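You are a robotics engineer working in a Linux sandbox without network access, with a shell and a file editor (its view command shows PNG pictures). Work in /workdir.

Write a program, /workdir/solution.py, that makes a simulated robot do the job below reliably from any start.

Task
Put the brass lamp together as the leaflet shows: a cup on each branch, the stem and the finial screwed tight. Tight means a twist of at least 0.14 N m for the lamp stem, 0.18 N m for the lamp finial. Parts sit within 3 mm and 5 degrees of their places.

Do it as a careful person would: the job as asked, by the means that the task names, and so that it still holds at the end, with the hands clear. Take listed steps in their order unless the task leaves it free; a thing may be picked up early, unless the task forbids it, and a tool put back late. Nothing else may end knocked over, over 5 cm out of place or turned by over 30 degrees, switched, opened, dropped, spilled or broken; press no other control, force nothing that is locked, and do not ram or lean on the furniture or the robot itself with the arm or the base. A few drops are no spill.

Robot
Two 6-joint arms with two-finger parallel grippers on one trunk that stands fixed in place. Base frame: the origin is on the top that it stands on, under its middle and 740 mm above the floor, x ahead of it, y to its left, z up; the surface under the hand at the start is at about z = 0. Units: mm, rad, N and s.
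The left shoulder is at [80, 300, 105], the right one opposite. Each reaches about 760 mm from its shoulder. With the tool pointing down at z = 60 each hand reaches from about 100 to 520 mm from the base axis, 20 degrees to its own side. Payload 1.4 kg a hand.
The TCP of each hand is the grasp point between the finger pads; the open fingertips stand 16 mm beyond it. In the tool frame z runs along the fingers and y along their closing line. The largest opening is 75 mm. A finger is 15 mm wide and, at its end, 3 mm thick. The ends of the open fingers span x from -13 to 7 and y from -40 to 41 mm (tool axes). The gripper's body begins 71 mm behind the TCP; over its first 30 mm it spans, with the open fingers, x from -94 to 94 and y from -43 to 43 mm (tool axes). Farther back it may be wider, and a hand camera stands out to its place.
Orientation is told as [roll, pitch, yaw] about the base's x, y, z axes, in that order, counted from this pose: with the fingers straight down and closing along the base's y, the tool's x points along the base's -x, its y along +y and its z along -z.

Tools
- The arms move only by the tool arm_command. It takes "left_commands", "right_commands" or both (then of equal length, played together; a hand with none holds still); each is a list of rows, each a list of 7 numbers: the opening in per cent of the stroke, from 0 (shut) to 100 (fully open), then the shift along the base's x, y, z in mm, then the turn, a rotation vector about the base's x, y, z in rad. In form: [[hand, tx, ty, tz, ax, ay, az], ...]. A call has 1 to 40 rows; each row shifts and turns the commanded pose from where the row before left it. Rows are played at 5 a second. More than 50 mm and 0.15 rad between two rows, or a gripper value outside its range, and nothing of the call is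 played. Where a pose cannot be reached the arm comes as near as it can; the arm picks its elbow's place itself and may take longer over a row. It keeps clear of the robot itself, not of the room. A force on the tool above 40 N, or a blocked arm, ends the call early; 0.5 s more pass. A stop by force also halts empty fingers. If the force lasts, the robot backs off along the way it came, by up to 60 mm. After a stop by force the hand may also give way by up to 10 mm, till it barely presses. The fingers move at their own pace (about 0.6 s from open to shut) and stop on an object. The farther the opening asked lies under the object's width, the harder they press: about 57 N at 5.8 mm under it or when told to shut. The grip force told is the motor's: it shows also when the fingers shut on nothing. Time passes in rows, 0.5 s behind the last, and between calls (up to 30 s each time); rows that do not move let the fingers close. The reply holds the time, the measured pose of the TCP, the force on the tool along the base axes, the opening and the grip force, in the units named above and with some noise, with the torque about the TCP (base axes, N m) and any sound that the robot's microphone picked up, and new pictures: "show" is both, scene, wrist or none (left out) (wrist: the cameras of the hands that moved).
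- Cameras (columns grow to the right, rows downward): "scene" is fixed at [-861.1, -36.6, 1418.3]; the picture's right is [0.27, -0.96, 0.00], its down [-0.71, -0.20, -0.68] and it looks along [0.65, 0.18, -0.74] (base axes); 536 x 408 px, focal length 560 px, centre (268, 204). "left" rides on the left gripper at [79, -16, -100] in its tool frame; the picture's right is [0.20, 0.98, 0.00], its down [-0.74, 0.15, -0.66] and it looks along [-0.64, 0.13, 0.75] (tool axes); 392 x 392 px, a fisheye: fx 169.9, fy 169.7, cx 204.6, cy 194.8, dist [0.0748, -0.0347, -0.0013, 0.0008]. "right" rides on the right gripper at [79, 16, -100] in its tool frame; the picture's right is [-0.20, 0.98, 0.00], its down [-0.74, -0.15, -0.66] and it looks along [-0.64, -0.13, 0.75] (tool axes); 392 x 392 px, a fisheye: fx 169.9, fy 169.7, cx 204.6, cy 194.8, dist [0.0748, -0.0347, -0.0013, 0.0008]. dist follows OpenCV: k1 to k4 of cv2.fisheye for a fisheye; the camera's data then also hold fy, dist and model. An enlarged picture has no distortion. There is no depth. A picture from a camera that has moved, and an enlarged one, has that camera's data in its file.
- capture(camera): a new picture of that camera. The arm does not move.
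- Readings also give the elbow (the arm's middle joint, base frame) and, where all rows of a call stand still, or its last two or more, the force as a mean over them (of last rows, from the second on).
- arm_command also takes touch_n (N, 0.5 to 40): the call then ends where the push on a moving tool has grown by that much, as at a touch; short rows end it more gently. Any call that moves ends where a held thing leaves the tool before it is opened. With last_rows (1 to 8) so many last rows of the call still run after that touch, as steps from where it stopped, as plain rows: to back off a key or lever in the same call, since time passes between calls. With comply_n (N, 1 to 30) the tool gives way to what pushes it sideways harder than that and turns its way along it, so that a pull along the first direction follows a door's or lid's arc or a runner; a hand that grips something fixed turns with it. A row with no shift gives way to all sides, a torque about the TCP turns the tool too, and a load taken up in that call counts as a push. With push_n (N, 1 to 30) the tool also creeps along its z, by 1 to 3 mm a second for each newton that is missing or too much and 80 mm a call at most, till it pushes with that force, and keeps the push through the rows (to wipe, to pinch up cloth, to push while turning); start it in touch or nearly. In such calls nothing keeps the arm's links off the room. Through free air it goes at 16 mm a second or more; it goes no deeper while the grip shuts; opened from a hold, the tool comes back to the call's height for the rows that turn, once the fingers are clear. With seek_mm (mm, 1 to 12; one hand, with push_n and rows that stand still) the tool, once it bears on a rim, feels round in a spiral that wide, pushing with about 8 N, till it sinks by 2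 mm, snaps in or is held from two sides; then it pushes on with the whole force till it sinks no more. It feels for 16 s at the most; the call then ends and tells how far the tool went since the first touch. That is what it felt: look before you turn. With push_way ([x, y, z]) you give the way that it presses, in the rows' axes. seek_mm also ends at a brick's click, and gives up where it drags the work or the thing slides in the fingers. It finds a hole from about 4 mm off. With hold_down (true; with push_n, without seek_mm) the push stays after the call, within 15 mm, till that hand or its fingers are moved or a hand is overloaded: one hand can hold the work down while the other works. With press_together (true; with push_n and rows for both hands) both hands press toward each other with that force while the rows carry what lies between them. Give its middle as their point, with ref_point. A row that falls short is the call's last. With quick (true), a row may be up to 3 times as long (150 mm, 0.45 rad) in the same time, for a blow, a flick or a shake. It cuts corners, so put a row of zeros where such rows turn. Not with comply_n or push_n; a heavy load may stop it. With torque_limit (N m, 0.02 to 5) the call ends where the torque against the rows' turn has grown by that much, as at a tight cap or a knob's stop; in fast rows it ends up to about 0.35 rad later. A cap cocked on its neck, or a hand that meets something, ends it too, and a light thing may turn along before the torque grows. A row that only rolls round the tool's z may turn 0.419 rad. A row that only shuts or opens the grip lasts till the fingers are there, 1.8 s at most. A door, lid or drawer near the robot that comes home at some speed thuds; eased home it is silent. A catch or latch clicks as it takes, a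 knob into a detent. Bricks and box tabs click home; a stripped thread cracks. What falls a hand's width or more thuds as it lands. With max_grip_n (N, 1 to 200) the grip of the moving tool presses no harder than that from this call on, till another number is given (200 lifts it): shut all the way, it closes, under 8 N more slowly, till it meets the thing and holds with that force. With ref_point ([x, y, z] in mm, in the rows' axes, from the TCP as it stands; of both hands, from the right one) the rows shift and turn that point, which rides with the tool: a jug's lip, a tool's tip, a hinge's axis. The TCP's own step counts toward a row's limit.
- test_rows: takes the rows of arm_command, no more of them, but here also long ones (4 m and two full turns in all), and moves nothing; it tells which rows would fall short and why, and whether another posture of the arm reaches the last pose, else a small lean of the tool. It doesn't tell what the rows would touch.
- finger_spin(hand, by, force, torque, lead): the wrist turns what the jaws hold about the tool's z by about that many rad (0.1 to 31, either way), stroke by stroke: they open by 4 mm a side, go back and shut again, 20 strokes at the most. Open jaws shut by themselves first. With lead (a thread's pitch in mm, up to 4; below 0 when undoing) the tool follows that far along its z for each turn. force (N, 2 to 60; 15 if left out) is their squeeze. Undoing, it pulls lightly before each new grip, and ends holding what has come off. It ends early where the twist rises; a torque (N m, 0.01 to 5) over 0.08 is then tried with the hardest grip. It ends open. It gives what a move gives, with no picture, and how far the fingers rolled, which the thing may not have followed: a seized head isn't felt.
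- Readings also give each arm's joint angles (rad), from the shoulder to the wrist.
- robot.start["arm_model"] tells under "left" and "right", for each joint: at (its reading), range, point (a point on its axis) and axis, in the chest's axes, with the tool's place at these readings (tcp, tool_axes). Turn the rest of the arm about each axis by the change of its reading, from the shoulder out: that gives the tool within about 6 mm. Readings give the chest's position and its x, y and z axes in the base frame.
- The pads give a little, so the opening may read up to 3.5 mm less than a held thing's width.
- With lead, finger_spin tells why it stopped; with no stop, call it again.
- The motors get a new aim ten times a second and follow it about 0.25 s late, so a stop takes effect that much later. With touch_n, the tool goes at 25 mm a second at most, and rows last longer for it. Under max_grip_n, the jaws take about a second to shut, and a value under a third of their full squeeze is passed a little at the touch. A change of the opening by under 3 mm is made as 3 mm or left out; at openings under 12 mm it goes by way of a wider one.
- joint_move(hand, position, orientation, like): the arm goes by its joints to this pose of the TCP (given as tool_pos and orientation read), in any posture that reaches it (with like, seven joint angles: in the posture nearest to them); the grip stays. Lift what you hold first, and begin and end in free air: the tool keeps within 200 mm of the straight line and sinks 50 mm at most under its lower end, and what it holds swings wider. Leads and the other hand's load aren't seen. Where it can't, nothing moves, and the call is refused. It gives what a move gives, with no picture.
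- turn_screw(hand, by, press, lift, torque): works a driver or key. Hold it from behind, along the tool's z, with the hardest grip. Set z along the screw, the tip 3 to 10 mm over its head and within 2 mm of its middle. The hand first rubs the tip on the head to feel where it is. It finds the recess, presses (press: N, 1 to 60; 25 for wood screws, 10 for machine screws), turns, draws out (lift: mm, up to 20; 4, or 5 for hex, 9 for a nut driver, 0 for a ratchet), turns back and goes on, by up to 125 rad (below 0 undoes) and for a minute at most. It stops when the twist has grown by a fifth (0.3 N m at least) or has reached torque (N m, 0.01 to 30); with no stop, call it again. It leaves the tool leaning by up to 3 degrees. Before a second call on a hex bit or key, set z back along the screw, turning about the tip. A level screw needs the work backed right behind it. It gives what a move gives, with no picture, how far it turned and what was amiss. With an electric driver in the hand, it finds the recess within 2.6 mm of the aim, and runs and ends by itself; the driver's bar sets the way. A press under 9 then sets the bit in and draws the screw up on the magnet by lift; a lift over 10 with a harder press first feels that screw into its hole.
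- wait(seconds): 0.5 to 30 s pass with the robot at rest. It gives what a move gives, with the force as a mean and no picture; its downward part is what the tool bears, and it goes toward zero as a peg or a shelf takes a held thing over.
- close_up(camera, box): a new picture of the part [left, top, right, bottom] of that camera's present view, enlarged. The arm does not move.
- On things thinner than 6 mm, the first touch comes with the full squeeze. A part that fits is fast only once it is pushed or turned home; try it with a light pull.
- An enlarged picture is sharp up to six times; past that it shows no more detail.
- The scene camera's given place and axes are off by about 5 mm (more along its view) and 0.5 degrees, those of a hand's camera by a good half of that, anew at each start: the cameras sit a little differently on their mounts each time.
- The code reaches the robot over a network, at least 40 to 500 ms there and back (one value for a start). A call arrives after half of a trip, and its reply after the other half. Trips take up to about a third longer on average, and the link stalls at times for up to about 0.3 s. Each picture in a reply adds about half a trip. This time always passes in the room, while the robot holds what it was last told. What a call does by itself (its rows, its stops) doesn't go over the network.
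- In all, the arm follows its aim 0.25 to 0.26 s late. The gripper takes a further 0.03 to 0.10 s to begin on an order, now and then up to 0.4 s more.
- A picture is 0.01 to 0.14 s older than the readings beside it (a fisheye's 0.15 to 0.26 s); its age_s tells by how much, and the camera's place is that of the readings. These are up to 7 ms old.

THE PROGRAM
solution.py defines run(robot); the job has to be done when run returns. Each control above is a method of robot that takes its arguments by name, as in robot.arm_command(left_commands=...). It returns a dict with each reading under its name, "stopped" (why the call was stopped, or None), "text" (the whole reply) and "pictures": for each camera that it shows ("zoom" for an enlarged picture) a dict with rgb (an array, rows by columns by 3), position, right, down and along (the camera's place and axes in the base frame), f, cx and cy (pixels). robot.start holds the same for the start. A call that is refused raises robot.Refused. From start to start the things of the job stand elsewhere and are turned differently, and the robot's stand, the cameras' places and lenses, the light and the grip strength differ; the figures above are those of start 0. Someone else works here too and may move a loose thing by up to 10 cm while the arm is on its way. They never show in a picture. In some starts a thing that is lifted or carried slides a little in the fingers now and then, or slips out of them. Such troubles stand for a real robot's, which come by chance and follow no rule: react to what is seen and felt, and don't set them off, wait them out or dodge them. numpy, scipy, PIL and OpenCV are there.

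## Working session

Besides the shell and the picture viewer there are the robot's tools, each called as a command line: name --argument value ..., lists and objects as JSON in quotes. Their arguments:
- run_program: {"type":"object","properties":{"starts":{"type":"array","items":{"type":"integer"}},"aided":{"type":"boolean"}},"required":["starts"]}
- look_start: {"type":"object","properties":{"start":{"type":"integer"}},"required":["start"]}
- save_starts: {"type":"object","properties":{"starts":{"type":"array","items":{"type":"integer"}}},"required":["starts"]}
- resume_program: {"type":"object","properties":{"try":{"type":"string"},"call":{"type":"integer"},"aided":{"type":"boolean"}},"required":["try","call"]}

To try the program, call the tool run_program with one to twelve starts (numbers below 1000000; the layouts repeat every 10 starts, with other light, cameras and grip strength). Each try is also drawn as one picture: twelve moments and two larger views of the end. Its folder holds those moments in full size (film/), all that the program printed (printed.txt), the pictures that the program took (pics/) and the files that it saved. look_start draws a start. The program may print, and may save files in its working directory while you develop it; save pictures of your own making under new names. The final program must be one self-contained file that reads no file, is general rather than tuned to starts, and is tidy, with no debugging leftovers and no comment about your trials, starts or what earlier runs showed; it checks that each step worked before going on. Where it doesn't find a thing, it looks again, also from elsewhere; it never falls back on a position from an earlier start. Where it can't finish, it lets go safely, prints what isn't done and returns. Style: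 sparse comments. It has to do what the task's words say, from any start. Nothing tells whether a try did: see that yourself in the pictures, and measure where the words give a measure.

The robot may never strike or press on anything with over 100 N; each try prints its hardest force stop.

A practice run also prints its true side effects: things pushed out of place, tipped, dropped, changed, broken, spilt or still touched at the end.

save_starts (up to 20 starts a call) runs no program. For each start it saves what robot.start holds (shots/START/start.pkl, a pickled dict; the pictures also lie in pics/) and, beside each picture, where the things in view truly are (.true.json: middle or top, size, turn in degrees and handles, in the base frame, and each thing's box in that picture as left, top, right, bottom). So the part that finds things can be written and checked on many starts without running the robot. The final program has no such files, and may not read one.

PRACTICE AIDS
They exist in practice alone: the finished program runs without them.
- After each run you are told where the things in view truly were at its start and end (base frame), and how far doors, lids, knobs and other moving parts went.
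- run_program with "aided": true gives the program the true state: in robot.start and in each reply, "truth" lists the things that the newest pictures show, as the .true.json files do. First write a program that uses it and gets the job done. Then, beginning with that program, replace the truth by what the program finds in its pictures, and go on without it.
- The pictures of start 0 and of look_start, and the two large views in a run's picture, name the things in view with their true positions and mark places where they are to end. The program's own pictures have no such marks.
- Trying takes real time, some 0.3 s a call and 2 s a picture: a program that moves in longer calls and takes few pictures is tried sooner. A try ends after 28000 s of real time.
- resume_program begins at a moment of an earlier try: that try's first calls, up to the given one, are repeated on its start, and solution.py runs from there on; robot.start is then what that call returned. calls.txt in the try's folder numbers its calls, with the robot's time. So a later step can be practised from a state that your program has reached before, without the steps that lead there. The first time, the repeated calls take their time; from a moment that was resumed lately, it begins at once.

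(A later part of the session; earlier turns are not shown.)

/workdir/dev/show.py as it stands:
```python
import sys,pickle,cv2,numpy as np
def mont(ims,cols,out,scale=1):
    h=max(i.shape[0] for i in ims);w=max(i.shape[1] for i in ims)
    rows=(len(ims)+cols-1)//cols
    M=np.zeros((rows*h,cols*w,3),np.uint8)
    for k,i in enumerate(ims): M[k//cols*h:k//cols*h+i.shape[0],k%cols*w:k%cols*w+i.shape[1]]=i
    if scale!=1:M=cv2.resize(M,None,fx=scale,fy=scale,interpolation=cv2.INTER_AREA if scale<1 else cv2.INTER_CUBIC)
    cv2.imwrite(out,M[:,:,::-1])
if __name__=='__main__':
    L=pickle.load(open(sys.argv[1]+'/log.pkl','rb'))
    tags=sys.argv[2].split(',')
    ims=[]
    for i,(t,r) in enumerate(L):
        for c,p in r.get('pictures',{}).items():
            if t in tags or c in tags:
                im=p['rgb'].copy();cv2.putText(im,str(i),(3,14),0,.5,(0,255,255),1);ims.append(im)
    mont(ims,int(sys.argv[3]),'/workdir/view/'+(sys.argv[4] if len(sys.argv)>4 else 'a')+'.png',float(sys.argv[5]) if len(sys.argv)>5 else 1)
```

```bash
cd /workdir; cat src/k_plan.py src/m_main.py
```

```text
# ---------------------------------------------------------------- what to do with a part

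def finished_lamp(world):
    """Points on the parts that are not yet on the lamp, at their places."""
    return [apply(T, SURFACE[kind][::3]) for kind, T in lamp_poses(world.foot.T)]


def spots(world, thing, arms):
    """Free places on the table that suit these arms, the best first."""
    grid = np.stack(np.meshgrid(np.arange(60, 640, 20.), np.arange(-600, 600, 20.), [0.]), -1).reshape(-1, 3)
    taken = [apply(t.T, SURFACE[t.kind][::7]) for t in world.things if t is not thing]
    taken = np.vstack(taken + world.props + finished_lamp(world) + [MAST[:, :3]] + [a.base.T[:3, 3] + beads(-100 * EY, 100 * EY, 20)[:, :3] for a in world.arms.values()])
    room = np.minimum(cKDTree(taken[:, :2]).query(grid[:, :2])[0], world.margin(grid)) - thing.shape.radius
    score = np.minimum(room, 70) - sum(.25 * np.maximum(np.abs(norm(grid - arm.base.T[:3, 3] * [1, 1, 0]) - 330) - 50, 0) for arm in arms)
    chosen = []
    for k in np.argsort(-score):
        if room[k] > 15 and all(norm(grid[k] - p) > 70 for p in chosen) and len(chosen) < 6:
            chosen.append(grid[k])
    return chosen


def lying_at(kind, spot, ways):
    """Poses of a part at rest on a spot."""
    for rest in RESTS[kind][:ways]:
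        for a in range(0, 360, 30) if kind == 'branch' or abs(rest[2, 2]) < .9 else [0]:
            yield pose(rz(a * DEG), spot) @ rest


def tipping_at(kind, spot):
    """Poses over a spot from which an upturned part falls onto its side or upright."""
    for drop in (0, 15, 30):
        for tilt in dict(cup=(100, 110), dish=(45, 70)).get(kind, ()):
            for a in range(0, 360, 30):
                R, shape = rz(a * DEG) @ ry(tilt * DEG), SHAPES[kind]
                yield pose(R, spot + np.r_[-(R @ shape.middle)[:2], drop - (shape.hull @ R[2]).min()])


def dropping_at(arm, spot):
    """Poses over a spot, as low as can be, in which a hand may let go of what it holds."""
    hand = hand_balls(arm.width + PLAY, arm.mount[:3, 3])
    for pitch in np.arange(0, 70, 15) * DEG:
        for roll in np.arange(-90, 91, 30) * DEG:
            tool = pose(rz(heading(spot - arm.base.T[:3, 3])) @ ry(-pitch) @ rz(roll) @ DOWN)
            T, balls = tool @ arm.held.local, moved(tool, hand)
            lowest = min(apply(T, arm.held.shape.hull)[:, 2].min(), (balls[:, 2] - balls[:, 3]).min() - 4)
            yield shift(*spot[:2] - apply(T, arm.held.shape.middle)[:2], -lowest) @ T


class Options:
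    """The carries that are open to a thing, from where it is now."""

    def __init__(self, world, thing):
        self.world, self.thing, self.grasps = world, thing, GRASPS[thing.kind]
        self.holder = thing.parent if thing.parent in world.arms.values() else None
        self.spaces = {arm: Space(world, arm, [thing, world.other(arm)]) for arm in world.arms.values()}
        if self.holder:
            self.here = {self.holder: InHand(self.holder)}
        else:
            self.here = {arm: Stop(space, self.grasps, thing.T, thing.lift, True) for arm, space in self.spaces.items()}
            self.here = {arm: stop for arm, stop in self.here.items() if stop.feasible()}

    def toll(self, arm):
        return 0 if arm.calibrated else 7

    def to(self, T, rise, least=-20.):
        """The best carry to the pose T."""
        legs = [Leg(stop, Stop(self.spaces[arm], stop.grasps, T, rise), least + self.toll(arm)) for arm, stop in self.here.items()]
        return max(filter(None, legs), key=lambda leg: leg.score - self.toll(leg.arm), default=None)

    def by_table(self, seats, least):
        """The best carry to a spot from which the thing can go on to a seat later."""
        world, kind, best = self.world, self.thing.kind, None
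        later = {arm: Space(world, arm, [self.thing, world.other(arm)], finished_lamp(world)[:5 if kind == 'branch' else None])
                 for arm in self.spaces}
        for arm in sorted(self.spaces, key=lambda a: norm(a.base.T[:3, 3] - world.foot.middle)):
            ends = [Stop(self.spaces[arm], self.grasps, seat.T, seat.depth + 16) for seat in seats]
            for giver in sorted(self.here, key=lambda a: a is not arm):
                for spot in spots(world, self.thing, {arm, giver}):
                    for T in lying_at(kind, spot, 2 if kind in ('stem', 'finial') else 1):
                        start = Stop(later[arm], self.grasps, T, 25)
                        onward = max(Leg(start, end, least + self.toll(arm)).score for end in ends) - self.toll(arm)
                        leg = self.to(T, 16, least - 8) if onward > least + .1 else None
                        if leg:
                            best, least = leg, min(onward, leg.score + 8 - self.toll(leg.arm))
                    if best and least > 12:
                        return best
        return best

    def nearer(self):
        """Any carry that leaves the thing in a handier place, as upright as can be."""
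        world, thing = self.world, self.thing
        fitter = min(world.arms.values(), key=lambda a: norm(a.base.T[:3, 3] - world.focus))
        places = [spot for arm in self.here for arms in ({arm, fitter}, {arm}) for spot in spots(world, thing, arms)[:2]]
        poses = [T for spot in np.unique(places, axis=0) for T in lying_at(thing.kind, spot, 3)]
        if thing.T[2, 2] < -.7 or self.holder:
            poses += [T for spot in places[-2:] for T in tipping_at(thing.kind, spot)]
        rank = [-round(T[2, 2], 1) + .03 * apply(T, thing.shape.hull)[:, 2].min() + .01 * world.rng.random() for T in poses]
        poses = [poses[k] for k in np.argsort(rank)]
        if self.holder:
            drops = [T for spot in places[-2:] for T in dropping_at(self.holder, spot)]
            poses += sorted(drops, key=lambda T: apply(T, thing.shape.hull)[:, 2].min() - 5 * T[2, 2])
        return next(filter(None, (self.to(T, 16) for T in poses)), None)


def carry(world, thing, leg, seat=None):
    """Takes a thing to its seat or, without one, to the table."""
    arm, near = leg.arm, leg.second.tools[leg.g, leg.j]
    trace('carry', arm.side, thing.kind, thing.middle.round(), 'to', leg.second.T[:3, 3].round(), bool(seat), round(leg.score, 1), leg.first.grasps.width[leg.g])
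    if prepare(world, arm):
        return
    make_room(world, arm, thing.middle, near[:3, 3])
    if not arm.held:
        pick(world, leg, thing)
    if seat:
        insert(world, arm, seat, near)
    else:
        put_down(world, arm, leg.second.T, near)


def rake_stroke(world, arm, thing):
    """The tool's poses for the stroke of the shut fingers that catches a thing best, or None."""
    space, points = Space(world, arm, [thing, world.other(arm)]), apply(thing.T, SURFACE[thing.kind])
    centre = points.mean(0) * [1, 1, 0]
    line = pose(rz(heading(centre - arm.base.T[:3, 3])), centre)
    points, out = apply(inv(line), points), line[:3, 0]
    points = points[np.abs(points[:, 1]) < 16]
    fingers = hand_balls(0, arm.mount[:3, 3])[:2 * len(FINGER)] - [5, 0, 16, 0]
    fingers, places, strokes = fingers[fingers[:, 2] > -40], np.arange(points[:, 0].min(), points[:, 0].max() + 28, 3), []
    for tilt in np.arange(36, 84, 3) * DEG:
        for roll in np.arange(-105, 106, 15) * DEG:
            R = ry(-tilt) @ rz(roll) @ DOWN
            balls = moved(pose(R), fingers)
            k, n = np.nonzero(np.abs(balls[:, 1:2] - points[:, 1]) < balls[:, 3:] + .8)
            room = (balls[k, 3] + .8) ** 2 - (balls[k, 1] - points[n, 1]) ** 2 - (balls[k, 0] - points[n, 0] + places[:, None]) ** 2
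            resting_on = np.where(room > 0, np.sqrt(np.abs(room)) + points[n, 2] - balls[k, 2], 0).max(1, initial=0)
            hand = moved(pose(R, -R @ [5, 0, 16]), hand_balls(0, arm.mount[:3, 3]))
            height = np.maximum(resting_on - 3, 4 - (hand[:, 2] - hand[:, 3]).min())
            catch = np.maximum.accumulate(resting_on) - height
            tools = line @ np.array([pose(R, [x, 0, z] - R @ [5, 0, 16]) for x, z in zip(places, height)])
            ok = (catch > 3.5) & (leeway(arm.joints(tools, 0)) > -.1)
            strokes += zip((np.minimum(catch, 14) - .05 * places - 2 * np.maximum(resting_on - height, 0) / 3)[ok], tools[ok])
    strokes.sort(key=lambda stroke: -stroke[0])
    tools = np.array([T for _, T in strokes]).reshape(-1, 4, 4)
    for T in tools[leeway(arm.joints(tools, 2)) > .02][:200]:
        way = np.array([raised(T, 28)] + [shift(*-d * out) @ T for d in (0, 25, 50, 75)])
        q = arm.joints(way, 2)
        if leeway(q).min() > .02 and space.clearance(q, 0).min() > 4:
            trace('rake', T, next(s for s, S in strokes if (S == T).all()))
            return way


def rake(world, thing):
    """Draws a thing that is too far off for a pinch toward the robot."""
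    arm = min(world.arms.values(), key=lambda a: norm(a.base.T[:3, 3] - thing.middle))
    if prepare(world, arm):
        return
    way, before = rake_stroke(world, arm, thing), thing.T
    if way is None:
        thing.moves += 1
        raise Trouble(f'the {thing.kind} is out of reach')
    make_room(world, arm, thing.middle)
    arm.opening = 0
    travel(world, arm, arm.joints(way[0], 2))
    if sight(world, arm, thing):
        if thing.moved_from(before) > 4:
            return
        way = shift(*thing.middle - apply(before, thing.shape.middle)) @ way
        arm.glide(way[1], mm=3, trust=0, rest=2)
        arm.glide(*way[2:], mm=3, trust=0, rest=3)
        arm.glide(raised(way[-1], 45), rest=3)
    world.forget(thing)
    search(world, [thing.kind])
# ---------------------------------------------------------------- the job

TIGHT = dict(stem=.14, finial=.18)
PITCH = 1.25
# kind: its host, its poses on the host, the depth of the fit, the height where a thread bites
JOINTS = dict(
    branch=('foot', [pose(rz(k * 72 * DEG)) @ shift(30, 0, 87) for k in range(5)], 20, 0),
    cup=('branch', [shift(76.3, 0, 37.1)], 12.1, 0),
    stem=('foot', [shift(z=109)], 10, 3.4),
    dish=('stem', [shift(z=75.7)], 63.1, 0),
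    spacer=('stem', [shift(z=85.7)], 53.1, 0),
    bowl=('stem', [shift(z=107.7)], 31.1, 0),
    finial=('stem', [shift(z=129.8)], 9, 6.8),
)


def lamp_poses(foot):
    poses = [('foot', foot)]
    for kind, (host, places, _, _) in JOINTS.items():
        poses += [(kind, T @ place) for name, T in list(poses) if name == host for place in places]
    return poses[1:]


def seats_of(world, kind):
    host, places, depth, bite = JOINTS[kind]
    hosts = [t for t in world.things if t.kind == host and (t.seat or t is world.foot)]
    return [t.seats.setdefault((kind, k), Seat(kind, t, place, depth, bite)) for t in hosts for k, place in enumerate(places)]


def loose(world, kind):
    return [t for t in world.things if t.kind == kind and not t.seat]


def advance(world, kind, seats):
    """Makes the next carry toward filling these empty seats."""
    things = world.held or loose(world, kind)
    options = [Options(world, thing) for thing in things]
    if things[0].kind != kind or world.held and world.setbacks > 1:
        return relocate(world, options[0])
    legs = [[o.to(seat.T, seat.depth + 16) for seat in seats] for o in options]
    scores = np.array([[leg.score - o.toll(leg.arm) if leg else -30 for leg in row] for o, row in zip(options, legs)])
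    pairs = zip(*linear_sum_assignment(np.clip(scores, 0, 20) + .01 * scores, maximize=True))
    # a part that lies on its side needs the most room at its seat
    i, j = max(pairs, key=lambda p: scores[p] + 20 * (scores[p] >= 16 and things[p[0]].T[2, 2] < .9))
    trace('scores', scores.round().tolist())
    if scores[i, j] < 16 - 10 * things[i].moves:
        i = max(range(len(things)), key=lambda k: bool(options[k].here) + .001 * scores[k].max() - .1 * things[k].moves)
        j = np.argmax(scores[i])
        detour = options[i].by_table(seats, max(scores[i, j] + 4, -10))
        if detour:
            return carry(world, things[i], detour)
    if legs[i][j]:
        return carry(world, things[i], legs[i][j], seats[j])
    relocate(world, options[i])


def relocate(world, options):
    if not options.here:
        return rake(world, options.thing)
    leg = options.nearer()
    if not leg:
        raise Trouble(f'no place for the {options.thing.kind}')
    carry(world, options.thing, leg)


def hemmed_in(world):
    """The loose things that no hand could take once the lamp has grown."""
    lamp = finished_lamp(world)
    for thing in [t for kind in JOINTS for t in loose(world, kind)]:
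        others = [t for t in world.things if t.kind in JOINTS and not t.seat] + list(world.arms.values())
        stops = (Stop(Space(world, arm, others, lamp[:5 if thing.kind == 'branch' else None]), GRASPS[thing.kind], thing.T, 25, True)
                 for arm in world.arms.values())
        thing.handy = thing.handy or thing.moves > 0 or any(stop.feasible(-3) for stop in stops)
    found = [t for kind in JOINTS for t in loose(world, kind) if not t.handy]
    return sorted(found, key=lambda t: norm(t.middle[:2] - world.foot.middle[:2]))


def clear_round_foot(world):
    """Moves one thing that the lamp would hem in; tells whether there was one."""
    for thing in world.held or hemmed_in(world):
        options = Options(world, thing)
        seats = [Seat(thing.kind, world.table, T, JOINTS[kind][2]) for kind, T in lamp_poses(world.foot.T) if kind == thing.kind]
        leg = options.by_table(seats[:2], -10)
        if leg:
            carry(world, thing, leg)
        else:
            relocate(world, options)
        return True
    return False


def tighten(world, seat):
    thing = seat.part
    choices = [(stroke_grasp(world, arm, thing), arm) for arm in world.arms.values()]
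    (score, *grasp), arm = max(choices, key=lambda c: c[0][0] + 7 * c[1].calibrated)
    if score == -np.inf:
        raise Trouble(f'no hand can turn the {thing.kind}')
    if not prepare(world, arm):
        screw(world, arm, thing, *grasp)
        seat.done = True


def regain(world, kind, seats):
    """Looks for a missing part, on the table and on these empty seats."""
    near = [seat for seat in seats if world.last_seen is not None and norm(seat.T[:2, 3] - world.last_seen[:2]) < 50]
    found = any(found_on(world, seat) for seat in near) or search(world, [kind]) or any(found_on(world, seat) for seat in seats)
    world.last_seen = None
    if not found:
        world.setbacks += 3
        raise Trouble(f'a {kind} is not to be found')


def next_step(world):
    """Does the next thing that the lamp lacks; tells whether there was one."""
    for kind in JOINTS:
        seats = seats_of(world, kind)
        empty = [seat for seat in seats if not seat.part]
        if len(loose(world, kind)) < len(empty) and (world.last_seen is not None or not loose(world, kind)):
            regain(world, kind, empty)
            return True
        if empty:
            advance(world, kind, empty)
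            return True
        if kind in TIGHT and not seats[0].done:
            tighten(world, seats[0])
            return True
    return False


def recover(world):
    """Takes stock after a step has failed, and opens hands that hold nothing."""
    reply = world.robot.wait(seconds=1.5)
    for arm in world.arms.values():
        arm.note(reply)
        if arm.held and not arm.still_holds():
            world.forget(arm.held)
            world.attempt = None
            arm.hold(None)
        if not arm.held and (arm.opening == 0 or abs(arm.width - arm.opening) > 4):
            arm.open(arm.width + PLAY)
        if arm.held:
            way = np.array([raised(arm.T, height) for height in range(0, 96, 6)])
            q = arm.joints(way)
            way, q = way[leeway(q) > 0], q[leeway(q) > 0]
            if len(q) and (k := np.argmax(Space(world, arm).clearance(q, arm.width, cargo_of(arm.held, arm.held.local)) > 9)):
                arm.glide(*way[:k + 1], mm=4, rest=1)
    if world.attempt is not None:
        world.failed = world.failed[-7:] + [world.attempt]


def keep_at(world, step, most):
    """Repeats a step until it has nothing left to do, or fails time after time."""
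    world.setbacks = 0
    for _ in range(most):
        world.attempt = None
        try:
            review(world)
            if not (world.foot or search(world, ['foot'])):
                return
            if not step(world):
                return
            world.setbacks = 0
        except (Trouble, world.robot.Refused) as trouble:
            print('Trouble:', trouble)
            recover(world)
            world.setbacks += 1
            if world.setbacks > 9:
                return


def get_ready(world):
    """Calibrates the arm that is nearer to the foot; tells whether that was due."""
    return prepare(world, min(world.arms.values(), key=lambda a: norm(a.base.T[:3, 3] - world.foot.middle)))


def withdraw(world):
    """Sets down what is still held and folds both arms away."""
    for arm in world.arms.values():
        for _ in range(3):
            try:
                if arm.held:
                    relocate(world, Options(world, arm.held))
            except Trouble:
                recover(world)
        if arm.held:
            space, cargo = Space(world, arm), cargo_of(arm.held, arm.held.local)
            way = np.array([raised(arm.T, -d) for d in np.arange(0, arm.T[2, 3], 4)])
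            arm.glide(*way[:max(1, np.argmin(np.r_[space.clearance(arm.joints(way), arm.width, cargo) > 2, False]))], mm=4)
            world.forget(arm.held)
            let_go(arm)
        park(world, arm)


def lacking(world):
    notes = []
    for kind in JOINTS:
        seats = seats_of(world, kind)
        count = sum(bool(seat.part) for seat in seats)
        if count < COUNTS[kind]:
            notes.append(f'{COUNTS[kind] - count} x {kind} not fitted')
        elif kind in TIGHT and not seats[0].done:
            notes.append(f'{kind} not tight')
    return notes


def assemble(world):
    keep_at(world, next_step, 110)
    withdraw(world)
    if not lacking(world):
        keep_at(world, next_step, 20)
        withdraw(world)


def run(robot):
    world = World(robot)
    survey(world)
    keep_at(world, get_ready, 4)
    if world.foot:
        search(world, [*JOINTS, 'rack'])
        keep_at(world, clear_round_foot, 20)
        assemble(world)
    notes = lacking(world)
    print('Not done: ' + ', '.join(notes) + '.' if notes else 'The lamp is assembled.')
```

```bash
cd /workdir; cat dev/harness.py dev/tr.sh dev/sol_full.py; ./dev/tr.sh 2>/dev/null; ls runs | tail -20
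```

```text
import os
os.environ['OMP_NUM_THREADS']='1';os.environ['OPENBLAS_NUM_THREADS']='1'
exec(open('/workdir/dev/lib.py').read())
import traceback,builtins,sys
cv2.setNumThreads(1)
NAMES.update(rack='branch holder',can='furniture polish can');KINDS={v:k for k,v in NAMES.items()}
class JLog:
    n=0
    def __len__(s):return s.n
    def append(s,e):
        e['rgb']=cv2.imencode('.jpg',e['rgb'],[cv2.IMWRITE_JPEG_QUALITY,95])[1];e['call']=ROBOT.n;e['truth']=ROBOT.truth
        with open('log.pkl','ab') as f:pickle.dump(e,f)
        s.n+=1
LOG=JLog();VERB[0]=1
def print(*a,**k):
    with open('trace.txt','a') as f:builtins.print('#%d'%ROBOT.n,*a,file=f)
    if a and str(a[0])=='Trouble:':SHORT.append('#%d %s'%(ROBOT.n,a[1]))
    if a and str(a[0]).startswith(('Not done','The lamp')):SHORT.append(a[0])
SHORT=[]
class Proxy:
    def __init__(s):s.r=None;s.n=0;s.truth=None;s.t=0
    def __reduce__(s):return 'ROBOT'
    def __getattr__(s,k):
        v=getattr(s.r,k)
        if k in('start','Refused'):return v
        def f(**kw):
            r=v(**kw);s.n+=1;s.t=r.get('time',s.t)
            if r.get('truth') is not None:s.truth=r['truth']
            if r.get('stopped'):print('   stopped:',r['stopped'])
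            t=r.get('text','')
            for l in t.split('\n'):
                if 'sound' in l or 'hear' in l:print('   ',l)
            return r
        return f
ROBOT=Proxy()
def compare(w,truth,big=0):
    out=[];left=list(w.things)
    for t in truth:
        if t['name'] not in KINDS:continue
        k=KINDS[t['name']];c=np.array(t['centre'])
        near=sorted((x for x in left if x.kind==k),key=lambda x:norm(x.middle-c))
        if not near or norm(near[0].middle-c)>45:out.append('MISS %s%s'%(k,c.round()));continue
        left.remove(near[0]);d=near[0].middle-c
        if norm(d)>=big:out.append('%s %s t%.2f%s'%(k,d.round(),near[0].trust,'p'*near[0].propped))
    return out+['EXTRA %s%s t%.2f'%(x.kind,x.middle.round(),x.trust) for x in left]
def guarded(body):
    def run(robot):
        r=wrap_robot(robot);t0=time.time()
        try:body(r)
        except Exception:
            print(traceback.format_exc());SHORT.append(traceback.format_exc()[-500:])
        builtins.print('calls %d time %.0f real %.0f cpu %.0f'%(ROBOT.n,ROBOT.t,time.time()-t0,time.process_time()),*SHORT[-12:],sep='; ')
    return run
_next,_clear,_run=next_step,clear_round_foot,run
WORLD=[None]
def snap(w):
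    WORLD[0]=w
    pickle.dump(w,open('ck%d.pkl'%ROBOT.n,'wb'));print('--- checkpoint',ROBOT.n,'t=%.0f'%ROBOT.t,'cpu=%.0f'%time.process_time())
    if ROBOT.truth:
        first=not getattr(w,'shown',0);w.shown=1
        out=[x for x in compare(w,ROBOT.truth,0 if first else 5) if first or not x.startswith(('EXTRA','MISS can'))]
        if out:print('truth:',*out,sep='; ')
def next_step(w):snap(w);return _next(w)
def clear_round_foot(w):snap(w);return _clear(w)
def full(robot):_run(robot)
def resumed(folder,n,clear=False):
    def body(robot):
        ROBOT.n=n;w=pickle.load(open('/workdir/runs/%s/ck%d.pkl'%(folder,n),'rb'))
        if clear:keep_at(w,clear_round_foot,20)
        assemble(w)
        SHORT.append(str(lacking(w)))
    return guarded(body)
_trace=trace
PROBE=[0]
def trace(what,*a):
    if what!='tight':return _trace(what,*a)
    if not PROBE[0]:return
    v=a[0];w,arm,thing,turned,seat,start=[v[k] for k in('world','arm','thing','turned','seat','start')]
    def turns():
        r=ROBOT.capture(camera='scene');return [(t['name'][-6:],t.get('yaw')) for t in r.get('truth',[]) if KINDS.get(t['name']) in('foot',thing.kind)]
    settle(arm,turned(0),.6,2);arm.shut(v['width']);print('probe',thing.kind,turns())
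    for k in range(0,27,3):
        st=arm.glide(turned(k*DEG),trust=0,rest=4)
        print('probe',k,round(-heading((inv(seat.T)@arm.T@inv(start))[:3,0])/DEG,1),arm.torque,arm.force,st,turns())
        if arm.torque[2]>.42 or arm.torque[2]<-.42:break
    arm.glide(arm.T,trust=0,rest=2);arm.open(v['opening'])
#!/bin/bash
# tr.sh run from to [all]
awk -v a=$2 -v b=$3 '{n=substr($1,2)+0; if(substr($1,1,1)=="#"){k=(n>=a&&n<=b)} if(k)print}' /workdir/runs/$1/trace.txt | grep -v truth: | if [ -z "$4" ]; then grep -v " sees .*[^D] \["; else cat; fi | cut -c1-200
import sys;sys.path.insert(0,'/workdir/dev')
import harness as H
from harness import *
run=guarded(H.full)
023_start48
024_start48
025_start6
025_start7
026_start3
027_start43
028_start40
028_start41
028_start42
028_start43
028_start45
028_start46
029_start40
030_start40
031_start50
031_start53
031_start54
031_start57
031_start58
031_start59
```

```bash
cd /workdir/dev; grep -n "Trouble\|stopped:\|carry\|checkpoint" ../runs/031_start50/trace.txt | cut -c1-170 | sed -n 1,140p
```

```text
63:#103 --- checkpoint 103 t=115 cpu=22
67:#105 --- checkpoint 105 t=115 cpu=23
70:#105 carry left branch [500. 165.  21.] to [284. 145.  87.] True 29.8 5.6
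101:#148 --- checkpoint 148 t=178 cpu=26
104:#148 carry left branch [553. 593.  21.] to [311. 170.  87.] True 28.1 5.6
133:#188 --- checkpoint 188 t=232 cpu=28
136:#188 carry left branch [411. 265.  21.] to [340. 152.  87.] True 27.8 5.6
168:#228 --- checkpoint 228 t=283 cpu=31
171:#228 carry left branch [469. 525.  21.] to [297. 114.  87.] True 21.8 22.0
202:#271 --- checkpoint 271 t=342 cpu=33
205:#271 carry left branch [751. 310.  21.] to [332. 117.  87.] True 17.9 5.6
213:#286    stopped: stopped in row 5 (left hand): the held thing left the tool; the commanded pose is now the measured one
214:#286 Trouble: stopped in row 5 (left hand): the held thing left the tool; the commanded pose is now the measured one
215:#289 --- checkpoint 289 t=370 cpu=34
220:#298 --- checkpoint 298 t=370 cpu=36
223:#298 carry left branch [688. 288.   7.] to [157. 460.   1.] False -14.7 7.1
232:#315    stopped: stopped in row 17 (left hand): the held thing left the tool; the commanded pose is now the measured one
233:#315 Trouble: stopped in row 17 (left hand): the held thing left the tool; the commanded pose is now the measured one
234:#318 --- checkpoint 318 t=415 cpu=40
239:#322 --- checkpoint 322 t=415 cpu=41
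242:#322 carry left branch [514. 523.   8.] to [357. 570.   3.] False 1.8 7.3
256:#347 --- checkpoint 347 t=461 cpu=45
259:#347 carry left branch [320. 542.   7.] to [298. 597.   1.] False 9.8 22.0
267:#362 Trouble: the branch cannot be set down as it is held
268:#364 --- checkpoint 364 t=486 cpu=45
271:#364 carry left branch [325. 546.  25.] to [263. 456.   3.] False 21.4 20.7
275:#376 --- checkpoint 376 t=512 cpu=49
278:#376 carry left branch [280. 500.   7.] to [238. 557.   1.] False 12.8 22.0
285:#389    stopped: stopped in row 1 (left hand): the force on the tool passed its limit at 40 N (the readings are from after the stop); the commanded pose is now the me
289:#391 Trouble: the branch cannot be set down as it is held
290:#393 --- checkpoint 393 t=532 cpu=50
293:#393 carry left branch [275. 496.  28.] to [263. 496.   3.] False 22.2 20.7
297:#404 --- checkpoint 404 t=547 cpu=52
300:#404 carry left branch [280. 539.   7.] to [277. 560.   1.] False 11.3 22.0
309:#419 Trouble: the branch cannot be set down as it is held
310:#421 --- checkpoint 421 t=568 cpu=53
313:#421 carry left branch [282. 535.  22.] to [323. 496.   3.] False 21.5 20.7
317:#432 --- checkpoint 432 t=583 cpu=54
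320:#432 carry left branch [340. 540.   7.] to [300. 603.   1.] False 11.2 22.0
330:#447 Trouble: the branch cannot be set down as it is held
331:#449 --- checkpoint 449 t=604 cpu=55
334:#449 carry left branch [346. 531.  23.] to [293. 607.   3.] False 18.3 20.7
340:#461 --- checkpoint 461 t=622 cpu=56
343:#461 carry left branch [299. 561.   7.] to [237. 480.   1.] False 8.1 22.0
350:#474 Trouble: the branch cannot be set down as it is held
351:#476 --- checkpoint 476 t=642 cpu=57
354:#476 carry left branch [298. 568.  21.] to [283. 476.   3.] False 21.9 20.7
358:#487 --- checkpoint 487 t=661 cpu=58
361:#487 carry left branch [300. 519.   7.] to [298. 537.   1.] False 11.9 22.0
370:#502 Trouble: the branch cannot be set down as it is held
373:#505 --- checkpoint 505 t=683 cpu=58
376:#505 carry left branch [305. 512.  23.] to [323. 536.   3.] False 19.6 20.7
380:#516 --- checkpoint 516 t=698 cpu=59
383:#516 carry left branch [339. 580.   7.] to [277. 540.   1.] False 0.2 22.0
391:#529 Trouble: the branch cannot be set down as it is held
392:#531 --- checkpoint 531 t=718 cpu=60
395:#531 carry left branch [343. 571.  22.] to [323. 456.   3.] False 20.8 20.7
401:#543 --- checkpoint 543 t=733 cpu=61
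404:#543 carry left branch [339. 500.   7.] to [320. 603.   1.] False -0.9 22.0
413:#558 Trouble: the branch cannot be set down as it is held
414:#560 --- checkpoint 560 t=755 cpu=61
417:#560 carry left branch [342. 492.  23.] to [303. 516.   3.] False 21.2 20.7
421:#571 --- checkpoint 571 t=768 cpu=62
424:#571 carry left branch [320. 560.   7.] to [283. 582.   1.] False 3.7 22.0
433:#586 Trouble: the branch cannot be set down as it is held
434:#588 --- checkpoint 588 t=790 cpu=63
437:#588 carry left branch [327. 553.  24.] to [277. 564.   3.] False 21.4 20.7
441:#600 --- checkpoint 600 t=812 cpu=64
444:#600 carry left branch [259. 520.   7.] to [320. 623.   1.] False 0.9 22.0
451:#612    stopped: stopped in row 2 (left hand): the force on the tool passed its limit at 43 N (the readings are from after the stop); the commanded pose is now the me
452:#612 Trouble: stopped in row 2 (left hand): the force on the tool passed its limit at 43 N (the readings are from after the stop); the commanded pose is now the measu
453:#614 --- checkpoint 614 t=830 cpu=64
456:#614 carry left branch [259. 522.   6.] to [298. 617.   1.] False -1.7 22.0
465:#629 Trouble: the branch cannot be set down as it is held
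466:#631 --- checkpoint 631 t=850 cpu=65
468:#631 carry left branch [256. 532.  22.] to [377. 570.   3.] False 19.0 20.7
472:#642 --- checkpoint 642 t=867 cpu=66
475:#642 carry left branch [341. 540.   7.] to [283. 582.   1.] False -5.0 22.0
483:#657 Trouble: the branch cannot be set down as it is held
484:#659 --- checkpoint 659 t=889 cpu=66
487:#659 carry left branch [343. 543.  22.] to [267. 473.   3.] False 21.2 20.7
491:#671 --- checkpoint 671 t=912 cpu=68
494:#671 carry left branch [261. 521.   7.] to [223. 542.   1.] False 11.8 22.0
503:#686 Trouble: the branch cannot be set down as it is held
504:#688 --- checkpoint 688 t=935 cpu=68
507:#688 carry left branch [264. 515.  24.] to [327. 453.   3.] False 21.5 20.7
511:#699 --- checkpoint 699 t=947 cpu=69
514:#699 carry left branch [320. 500.   7.] to [318. 577.   1.] False 12.4 22.0
523:#714 Trouble: the branch cannot be set down as it is held
524:#716 --- checkpoint 716 t=969 cpu=69
527:#716 carry left branch [320. 495.  21.] to [357. 530.   3.] False 21.2 20.7
531:#728 --- checkpoint 728 t=992 cpu=71
534:#728 carry left branch [320. 500.   7.] to [298. 617.   1.] False -3.3 22.0
542:#743 Trouble: the branch cannot be set down as it is held
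543:#745 --- checkpoint 745 t=1013 cpu=71
546:#745 carry left branch [323. 507.  25.] to [347. 493.   3.] False 21.2 20.7
552:#758 --- checkpoint 758 t=1036 cpu=73
555:#758 carry left branch [340. 541.   7.] to [320. 523.   1.] False 11.6 22.0
563:#773 Trouble: the branch cannot be set down as it is held
564:#775 --- checkpoint 775 t=1058 cpu=73
567:#775 carry left branch [349. 534.  24.] to [297. 550.   3.] False 15.6 20.7
571:#787 --- checkpoint 787 t=1081 cpu=74
574:#787 carry left branch [261. 522.   7.] to [283. 582.   1.] False -17.6 22.0
579:#800    stopped: stopped in row 1 (left hand): the force on the tool passed its limit at 40 N (the readings are from after the stop); the commanded pose is now the me
581:#802 Trouble: missed the branch
582:#804 --- checkpoint 804 t=1102 cpu=75
585:#804 carry left branch [261. 522.   7.] to [357. 502.   1.] False 9.2 22.0
587:#807 Trouble: the branch has moved
590:#810 --- checkpoint 810 t=1114 cpu=75
593:#810 carry left branch [269. 524.   7.] to [197. 500.   1.] False 6.1 22.0
604:#837 --- checkpoint 837 t=1154 cpu=77
607:#837 carry left branch [240. 500.  21.] to [332. 117.  87.] True 27.9 5.6
634:#876 --- checkpoint 876 t=1208 cpu=79
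637:#876 carry left cup [272. 326.  16.] to [411. 182. 122.] True 27.8 45.5
667:#915 --- checkpoint 915 t=1260 cpu=83
670:#915 carry left cup [ 86. 131.  16.] to [302. 246. 122.] True 27.2 45.5
700:#955 --- checkpoint 955 t=1312 cpu=88
703:#955 carry left cup [  4. 159.  16.] to [383.  59. 123.] True 26.4 45.5
730:#993 --- checkpoint 993 t=1370 cpu=92
733:#993 carry left cup [221.   7.  16.] to [208. 163. 122.] True 25.9 45.5
759:#1032 --- checkpoint 1032 t=1426 cpu=96
762:#1032 carry left cup [136. 215.  16.] to [258.  47. 122.] True 18.7 45.5
787:#1069 --- checkpoint 1069 t=1484 cpu=106
790:#1069 carry left stem [331. -42.  14.] to [312. 139. 109.] True 24.6 29.0
818:#1109 --- checkpoint 1109 t=1543 cpu=110
864:#1183    stopped: stopped in row 24 (left hand): the torque grew by the amount asked; the commanded pose is now the measured one
870:#1191    stopped: stopped in row 4 (left hand): the torque grew by the amount asked; the commanded pose is now the measured one
881:#1208 --- checkpoint 1208 t=1742 cpu=113
884:#1208 carry left dish [257. -72.   5.] to [312. 138. 184.] True 21.8 59
916:#1249 --- checkpoint 1249 t=1800 cpu=116
919:#1249 carry left spacer [622. 293.  11.] to [312. 139. 195.] True 22.8 35.8
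953:#1303 --- checkpoint 1303 t=1860 cpu=121
956:#1303 carry left bowl [ 105. -122.   11.] to [312. 139. 217.] True 23.5 22
986:#1346 --- checkpoint 1346 t=1928 cpu=124
990:#1350 --- checkpoint 1350 t=1928 cpu=126
993:#1350 carry left finial [671. 529.  12.] to [240. 520.   0.] False 14.6 23.6
1005:#1376 --- checkpoint 1376 t=1973 cpu=128
1008:#1376 carry left finial [240. 520.  29.] to [312. 139. 239.] True 24.7 23.6
1034:#1410 --- checkpoint 1410 t=2024 cpu=130
1145:#1585    stopped: stopped in row 19 (left hand): the torque grew by the amount asked; the commanded pose is now the measured one
```

```bash
cd /workdir/dev; ./tr.sh 031_start50 271 450 all | cut -c1-190
```

```text
#271 --- checkpoint 271 t=342 cpu=33
#271 scores [[18.0]]
#271 carry left branch [751. 310.  21.] to [332. 117.  87.] True 17.9 5.6
#274  [136] left sees branch q0.70 n341 s3.1  [ 0.2 -4.8 -1. ] [-0.2  0.1 -0.3]
#276  [137] left sees branch q0.71 n330 s0.9  [ 0.2 -0.2  0.1] [ 0.  -0.1 -0.1]
#278  [138] left sees branch q0.72 n290 s2.4  [ 0.2 -0.7  0.1] [ 0.   0.1 -0.1]
#280  [139] left sees branch q0.72 n273 s0.7  [-0.1 -0.1 -0. ] [-0.1  0.1  0. ]
#282 gripped 5.6 5.2 57.3
#284  [140] left sees branch q0.69 n192 s1.1  [-3.   0.   0.4] [-0.1  0.6  0.5]
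#284 in hand [-2.92  0.05  0.4  -0.06  0.57  0.49] 5.2 [-0.6  0.1 -1.8]
#286    stopped: stopped in row 5 (left hand): the held thing left the tool; the commanded pose is now the measured one
#286 Trouble: stopped in row 5 (left hand): the held thing left the tool; the commanded pose is now the measured one
#289 --- checkpoint 289 t=370 cpu=34
#291  [141] identify 634.0 289.0 12.0 finial1 0.31(q0.22 s0.33) finial1 0.30(q0.20 s0.38) finial1 0.30(q0.21 s0.33)
#297  [142] identify 697.0 289.0 2.0 branch2 0.74(q0.67 s0.52)
#297  [143] scene sees branch q0.67 n240 s0.4  [-2.4 -1.5  0.5] [0.  0.1 0. ]
#298 --- checkpoint 298 t=370 cpu=36
#298 scores [[-30]]
#298 carry left branch [688. 288.   7.] to [157. 460.   1.] False -14.7 7.1
#301  [144] left sees branch q0.67 n265 s1.1  [-0.8  0.2 -0.3] [ 0.1  0.1 -0.1]
#303  [145] left sees branch q0.61 n176 s3.1  [-0.3  0.3 -1.6] [0.1 0.5 0.2]
#305  [146] left sees branch q0.60 n145 s3.0  [-0.8 -0.5 -2. ] [ 0.1  0.3 -0.1]
#309 gripped 7.1 6.6 13.4
#311  [147] left sees branch q0.37 n190 s2.0 BAD [ 1.4 -1.5 -2.1] [ 1.3  1.3 -0.8]
#312  [148] scene sees branch q0.00 n0 s0.0 BAD [0. 0. 0.] [0. 0. 0.]
#313  [149] left sees branch q0.50 n233 s2.1  [  8.5 -13.2 -14.4] [-11.   -8.6   1.6]
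#313 in hand [  8.51 -13.17 -14.31 -11.04  -8.63   1.61] 6.2 [ 0.   0.1 -1.7]
#315    stopped: stopped in row 17 (left hand): the held thing left the tool; the commanded pose is now the measured one
#315 Trouble: stopped in row 17 (left hand): the held thing left the tool; the commanded pose is now the measured one
#318 --- checkpoint 318 t=415 cpu=40
#320  [150] identify
#321  [151] identify 514.0 523.0 8.0 branch1 0.70(q0.68 s0.33) finial1 0.13(q0.15 s0.33) finial1 0.11(q0.13 s0.33)
#321  [152] left sees branch q0.69 n175 s0.5  [ 0.1 -0.4 -0.1] [-1.7 -0.2 -0.1]
#322 --- checkpoint 322 t=415 cpu=41
#322 scores [[-30]]
#322 carry left branch [514. 523.   8.] to [357. 570.   3.] False 1.8 7.3
#325  [153] left sees branch q0.63 n270 s2.3  [-0.4 -0.1 -1. ] [-0.  -0.1  1.1]
#327  [154] left sees branch q0.64 n275 s4.2  [ 0.8  0.4 -0.9] [-0.   0.2  0.3]
#327  [155] left sees branch q0.65 n275 s1.2  [ 0.8  0.5 -1.1] [0.1 0.1 0.4]
#329  [156] left sees branch q0.61 n276 s2.6  [ 0.5  0.3 -0.5] [ 0.   0.  -0.2]
#333 gripped 7.3 9.0 22.2
#335  [157] left sees branch q0.48 n203 s3.8  [-0.2  1.3 -9. ] [ 0.3 -9.2  0.8]
#335  [158] left sees branch q0.49 n202 s3.8  [-0.1  1.3 -9.1] [ 0.2 -9.4  0.9]
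#335 in hand [-0.1   1.17 -9.05  0.22 -9.29  0.85] 8.7 [-1.2 -0.3 -1.3]
#338  [159] left sees branch q0.50 n199 s1.4  [ 0.4  0.2 -0.6] [-0.  -0.5  0.4]
#341  [160] left sees branch q0.48 n198 s0.8  [-0.1  0.1 -0.1] [ 0.2 -0.1  0.2]
#345  [161] left sees branch q0.55 n247 s1.5  [-0.3  1.2 -0.6] [-0.   1.2 -0.1]
#346 doubt branch [320. 540.   7.] 0.09380863039399624
#347  [162] scene sees branch q0.66 n357 s0.9  [-5.8  3.7 -4.3] [ 0.1 -1.3  0. ]
#347 --- checkpoint 347 t=461 cpu=45
#347 scores [[-30]]
#347 carry left branch [320. 542.   7.] to [298. 597.   1.] False 9.8 22.0
#350  [163] left sees branch q0.65 n362 s1.2  [-0.8 -0.3  0.5] [ 0.  -0.   0.2]
#352  [164] left sees branch q0.67 n340 s3.1  [ 0.9  0.3 -1. ] [ 0.  -0.2  0. ]
#354  [165] left sees branch q0.68 n335 s1.4  [-0.  -0.1 -0.4] [-0.  -0.1  0.1]
#356  [166] left sees branch q0.67 n335 s2.1  [ 0.3  0.7 -0.2] [-0.  -0.1 -0. ]
#360 gripped 22.0 20.7 56.4
#362  [167] left sees branch q0.70 n319 s2.3  [-0.1 -3.6 -0.5] [-10.5  -0.6  -0.5]
#362 in hand [ -0.18  -3.52  -0.48 -10.47  -0.56  -0.48] 20.7 [ 1.1 -1.7 -1.7]
#362 Trouble: the branch cannot be set down as it is held
#364 --- checkpoint 364 t=486 cpu=45
#364 scores [[-30]]
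#364 carry left branch [325. 546.  25.] to [263. 456.   3.] False 21.4 20.7
#368  [168] left sees branch q0.71 n319 s0.8  [0.  0.6 0.1] [ 0.4 -0.   0.1]
#371  [169] left sees branch q0.67 n319 s0.4  [ 0.1  0.1 -0. ] [ 0. -0. -0.]
#375  [170] left sees branch q0.66 n339 s0.7  [-0.4 -0.4 -0.3] [-0.1 -0.   0.1]
#376 --- checkpoint 376 t=512 cpu=49
#376 scores [[-30]]
#376 carry left branch [280. 500.   7.] to [238. 557.   1.] False 12.8 22.0
#379  [171] left sees branch q0.65 n341 s1.4  [ 0.  -0.  -0.5] [-0.1  0.1  0.1]
#381  [172] left sees branch q0.67 n341 s3.6  [-0.   0.2 -1.1] [-0.1  0.2  0.1]
#381  [173] left sees branch q0.67 n341 s1.4  [ 0.   0.1 -1.1] [-0.2  0.2  0.1]
#383  [174] left sees branch q0.68 n336 s1.6  [-0.  -0.   0.4] [ 0.  -0.1  0.1]
#385  [175] left sees branch q0.67 n336 s4.3  [-0.1  0.8 -0.8] [0.  0.3 0.1]
#385  [176] left sees branch q0.66 n336 s1.4  [-0.1  0.8 -0.9] [-0.   0.2  0.1]
#389    stopped: stopped in row 1 (left hand): the force on the tool passed its limit at 40 N (the readings are from after the stop); the commanded pose is now the measured one
#389 gripped 22.0 25.7 0.1
#391  [177] left sees branch q0.72 n319 s2.5  [-0.5 -2.4 -2. ] [-11.7  -0.3  -1.8]
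#391 in hand [ -0.49  -2.34  -1.99 -11.7   -0.27  -1.78] 20.7 [ 0.5  0.4 -2.2]
#391 Trouble: the branch cannot be set down as it is held
#393 --- checkpoint 393 t=532 cpu=50
#393 scores [[-30]]
#393 carry left branch [275. 496.  28.] to [263. 496.   3.] False 22.2 20.7
#396  [178] left sees branch q0.71 n319 s0.3  [0.1 0.  0. ] [ 0.2  0.  -0.1]
#399  [179] left sees branch q0.68 n319 s0.8  [ 0.1 -0.  -0. ] [ 0.1 -0.  -0.2]
#403  [180] left sees branch q0.67 n337 s1.1  [-1.  -0.6 -1. ] [-0.  -0.3  0.1]
#404 --- checkpoint 404 t=547 cpu=52
#404 scores [[-30]]
#404 carry left branch [280. 539.   7.] to [277. 560.   1.] False 11.3 22.0
#407  [181] left sees branch q0.64 n362 s0.7  [ 0.1 -0.1 -0.2] [-0.   0.1  0. ]
#409  [182] left sees branch q0.68 n339 s4.2  [ 0.3  0.  -1.3] [-0.   0.3  0.1]
#409  [183] left sees branch q0.68 n339 s1.4  [ 0.4 -0.  -1.3] [-0.1  0.2  0.1]
#411  [184] left sees branch q0.68 n336 s1.2  [ 0.  -0.1 -0.3] [0.  0.  0.1]
#413  [185] left sees branch q0.69 n335 s1.1  [-0.1  0.4 -0.1] [0.  0.1 0.1]
#417 gripped 22.0 20.7 56.8
#419  [186] left sees branch q0.71 n320 s2.3  [-0.6 -3.5 -0.1] [-11.    0.1  -0.2]
#419 in hand [ -0.67  -3.4   -0.16 -11.04   0.06  -0.22] 20.7 [ 0.5  2.8 -1.2]
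#419 Trouble: the branch cannot be set down as it is held
#421 --- checkpoint 421 t=568 cpu=53
#421 scores [[-30]]
#421 carry left branch [282. 535.  22.] to [323. 496.   3.] False 21.5 20.7
#424  [187] left sees branch q0.68 n320 s0.4  [ 0.1 -0.3 -0.1] [-0.3 -0.  -0.1]
#427  [188] left sees branch q0.65 n320 s0.8  [0.1 0.1 0. ] [ 0.1 -0.  -0.2]
#431  [189] left sees branch q0.65 n339 s0.8  [-0.5 -0.5 -0. ] [-0.1 -0.1  0. ]
#432 --- checkpoint 432 t=583 cpu=54
#432 scores [[-30]]
#432 carry left branch [340. 540.   7.] to [300. 603.   1.] False 11.2 22.0
#435  [190] left sees branch q0.65 n362 s1.7  [ 0.1 -0.1 -0.6] [-0.1  0.1 -0. ]
#437  [191] left sees branch q0.68 n341 s3.8  [ 0.5  0.3 -1. ] [-0.1  0.2 -0. ]
#437  [192] left sees branch q0.68 n341 s1.4  [ 0.6  0.2 -1.1] [-0.1  0.2 -0. ]
#439  [193] left sees branch q0.69 n335 s1.2  [-0.2  0.2 -0.4] [0.  0.1 0. ]
#441  [194] left sees branch q0.66 n336 s3.7  [ 0.3  0.7 -0.6] [-0.   0.2 -0. ]
#441  [195] left sees branch q0.66 n336 s1.2  [ 0.3  0.7 -0.7] [-0.   0.1 -0.1]
#445 gripped 22.0 20.7 56.5
#447  [196] left sees branch q0.69 n326 s2.2  [-0.5 -2.7 -1.3] [-10.2   0.2  -1.4]
#447 in hand [ -0.58  -2.65  -1.3  -10.17   0.19  -1.36] 20.7 [-0.2  0.1 -2.5]
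#447 Trouble: the branch cannot be set down as it is held
#449 --- checkpoint 449 t=604 cpu=55
#449 scores [[-30]]
#449 carry left branch [346. 531.  23.] to [293. 607.   3.] False 18.3 20.7
```

```bash
cd /workdir/dev; ./tr.sh 031_start50 787 840 all | cut -c1-190; cat sl.py; cat lib.py
```

```text
#787 --- checkpoint 787 t=1081 cpu=74
#787 scores [[-30]]
#787 carry left branch [261. 522.   7.] to [283. 582.   1.] False -17.6 22.0
#790  [303] left sees branch q0.66 n362 s0.5  [-0.1  0.1 -0.1] [-0.   0.   0.1]
#792  [304] left sees branch q0.67 n340 s2.3  [ 0.6  0.2 -0.7] [-0.  -0.1  0. ]
#794  [305] left sees branch q0.68 n335 s0.8  [ 0.1 -0.  -0.2] [-0.  -0.1  0. ]
#796  [306] left sees branch q0.66 n336 s3.1  [ 0.4  0.8 -0.5] [ 0.  -0.1 -0. ]
#800    stopped: stopped in row 1 (left hand): the force on the tool passed its limit at 40 N (the readings are from after the stop); the commanded pose is now the measured one
#800 gripped 22.0 26.3 0.1
#802 Trouble: missed the branch
#804 --- checkpoint 804 t=1102 cpu=75
#804 scores [[-30]]
#804 carry left branch [261. 522.   7.] to [357. 502.   1.] False 9.2 22.0
#807  [307] left sees branch q0.68 n326 s3.3  [-8.1 -2.2 -3.5] [-0.1 -0.7  0.3]
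#807 Trouble: the branch has moved
#809 doubt branch [268. 525.   7.] 0.38114754098360654
#810  [308] scene sees branch q0.66 n360 s0.7  [-7.1  4.  -0.1] [ 0.  -0.2 -0.1]
#810 --- checkpoint 810 t=1114 cpu=75
#810 scores [[-30]]
#810 carry left branch [269. 524.   7.] to [197. 500.   1.] False 6.1 22.0
#813  [309] left sees branch q0.68 n327 s1.2  [-0.6 -0.3  0.6] [0.  0.2 0. ]
#815  [310] left sees branch q0.65 n314 s3.0  [ 0.6 -0.6 -1. ] [ 0.  -0.1  0.1]
#817  [311] left sees branch q0.66 n299 s0.9  [-0.  -0.3 -0.3] [-0.  0.  0.]
#819  [312] left sees branch q0.67 n290 s1.1  [-0.2  0.  -0.3] [-0.2  0.1 -0. ]
#823 gripped 22.0 20.7 57.3
#825  [313] left sees branch q0.54 n267 s2.8  [ 0.3 -6.6 -0.8] [-9.5  0.1 -0.4]
#825 in hand [ 0.34 -6.47 -0.8  -9.45  0.12 -0.48] 20.7 [ 0.9  0.1 -3.4]
#829  [314] left sees branch q0.67 n272 s2.3  [ 0.1 -2.2  1.1] [-2.2 -0.2  0.5]
#832  [315] left sees branch q0.66 n273 s0.6  [ 0.  -0.   0.2] [-0.  -0.1  0. ]
#836  [316] left sees branch q0.68 n291 s0.7  [0.1 0.5 0. ] [ 0.2 -0.  -0. ]
#837 --- checkpoint 837 t=1154 cpu=77
#837 scores [[28.0]]
#837 carry left branch [240. 500.  21.] to [332. 117.  87.] True 27.9 5.6
#840  [317] left sees branch q0.63 n278 s1.9  [ 1.   0.6 -0.5] [0.1 0.1 0.3]
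from lib import *
import sys
from show import mont
L=loadlog(sys.argv[1]);ims=[]
idx=[]
for a in sys.argv[2].split(','):
    if ':' in a:b,c=a.split(':');idx+=range(len(L))[int(b or 0):int(c or len(L))]
    else:idx.append(int(a))
s=float(sys.argv[4]) if len(sys.argv)>4 else 1
for i in idx:
    e=L[i];v,o=logview(e)
    im=draw(v,[(SHAPES[e['kind']],e['T'])] if e['kind'] and len(sys.argv)<6 else [],s=s,others=o);cv2.putText(im,'%d %s %.2f'%(i,e['kind'],e['q']),(3,14),0,.5,(0,255,255),1);ims.append(im)
mont(ims,int(sys.argv[3]),'/workdir/view/a.png')
import glob as _g
for _f in sorted(_g.glob('/workdir/src/[a-z]_*.py')):
    exec(compile(open(_f).read(),_f,'exec'))
np.set_printoptions(precision=2,suppress=True,linewidth=200)
def draw(view,items,s=2,others=(),crop=False):
    im=cv2.resize(view.rgb,None,fx=s,fy=s,interpolation=cv2.INTER_CUBIC);U=[]
    for shape,T,*col in items:
        p,m,c,_=visible_edges(view,shape,T,others)
        if not len(p):continue
        u=(view.project(apply(T,p))+.5)*s-.5;U.append(u)
        for (x,y),k in zip(u,c): cv2.circle(im,(int(x*16),int(y*16)),14,col[0] if col else (0,255,255) if k else (0,90,255),-1,cv2.LINE_AA,4)
    if crop and U:
        U=np.vstack(U);a=np.maximum(U.min(0).astype(int)-15,0);b=U.max(0).astype(int)+15;im=im[a[1]:b[1],a[0]:b[0]].copy()
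    return im
NAMES={'foot':'lamp foot','branch':'lamp branch','cup':'oil cup','dish':'drip dish','spacer':'ball spacer','bowl':'oil bowl','stem':'lamp stem','finial':'lamp finial'}
def true_poses(n,t):
    y=t['yaw']*DEG;tl=t['tilt']*DEG;c=np.array(t['centre']);sh=SHAPES[n]
    if n in('stem','finial'): Rs=[rz(y+k*np.pi/2)@ry(tl) for k in range(4)]
    elif n=='branch' and t['tilt']>60: Rs=[rz(y+a)@rx(s*np.pi/2) for s in(1,-1) for a in (0,np.pi)]
    elif n=='branch': Rs=[rz(y)@ry(tl)]
    elif n=='foot': Rs=[rz(y+k*12*DEG) for k in range(6)]
    else: Rs=[rz(y)]
    return [pose(R,c-R@sh.middle) for R in Rs]
import time,pickle
LOG=[];VERB=[1]
def trace(what,*a):
    if what=='study':
        w,arm,view,thing,prior,f=a
        d=untwist(inv(prior)@f.T)
        if VERB[0] or not f.good or f.surprise>4:print(' [%d] %s sees %s q%.2f n%d s%.1f'%(len(LOG),arm.side if arm else 'scene',thing.kind,f.quality,f.count,f.surprise),'' if f.good else 'BAD',d[:3].round(1),(d[3:]/DEG).round(1))
        cam=(arm or w).camera
        LOG.append(dict(rgb=view.rgb,f=view.f,centre=view.centre,dist=view.dist,kind=thing.kind,prior=prior,T=f.T,q=f.quality,cam=cam.T,told=view.T,info=f.info,side=arm.side if arm else 'scene',
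            others=[(next(k for k,s in SHAPES.items() if s is o) if isinstance(o,Shape) else o.balls,S) for o,S in w.blockers(cam,thing)]))
    elif what=='identify':
        w,arm,view,fits=a
        if VERB[0] or not fits or fits[0][0]<.75:print(' [%d] identify'%len(LOG),*(apply((arm or w).camera.T@fits[0][1].T,SHAPES[fits[0][3]].middle).round() if fits else []),*['%s%d%s %.2f(q%.2f s%.2f)'%(f[3],f[4],'p'*f[6],f[0],f[1].quality,f[2]) for f in fits[:3]])
        f=fits[0] if fits else None
        LOG.append(dict(rgb=view.rgb,f=view.f,centre=view.centre,dist=view.dist,kind=f and f[3],T=f and f[1].T,q=f[0] if f else 0,cam=(arm or w).camera.T,told=view.T,side=arm.side if arm else 'scene',others=[]))
    else: print(what,*a)
def logview(e):
    v=View.__new__(View);v.rgb=e['rgb'] if e['rgb'].ndim==3 else cv2.imdecode(e['rgb'],1);v.h,v.w=v.rgb.shape[:2];v.f,v.centre,v.dist,v.T=e['f'],e['centre'],e['dist'],e['told'];v._tensor=None;v._maps={}
    return v,[(SHAPES[o] if isinstance(o,str) else Balls(o),S) for o,S in e['others']]
def savelog():pickle.dump(LOG,open('log.pkl','wb'))
def truth_pose(kind,t):
    T=true_poses(kind,t)
    if kind=='finial':return T[3]
    return T[0]
def aided_world(robot,truth=None):
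    w=World(robot);K={v:k for k,v in NAMES.items()}
    for t in truth or robot.start['truth']:
        if t['name'] in K:
            k=K[t['name']];w.things.append(Thing(w.belief,k,truth_pose(k,t),spread((3,3,.3),(.3,.3,3 if k in('foot','branch') else .1)) if k not in('stem','finial') else spread(2,2)))
    find_leaflet(w);find_table(w)
    return w

class Proxy:
    def __init__(s):s.r=None;s.n=0
    def __reduce__(s):return 'ROBOT'
    def __getattr__(s,k):
        v=getattr(s.r,k)
        if k in('start','Refused'):return v
        def f(**kw):
            r=v(**kw);s.n+=1;return r
        return f
ROBOT=Proxy()
def wrap_robot(r,n=0):ROBOT.r=r;ROBOT.n=n;return ROBOT
def checkpoint(o):
    pickle.dump(o,open('ck%d.pkl'%ROBOT.n,'wb'));print('checkpoint',ROBOT.n)
def restore(r,run,n):
    wrap_robot(r,n);return pickle.load(open('/workdir/runs/%s/ck%d.pkl'%(run,n),'rb'))
VERB[0]=0
def loadlog(d):
    L=[]
    with open(d+'/log.pkl','rb') as f:
        while 1:
            try:e=pickle.load(f)
            except EOFError:break
            if isinstance(e,list):return e
            L.append(e)
    return L
```

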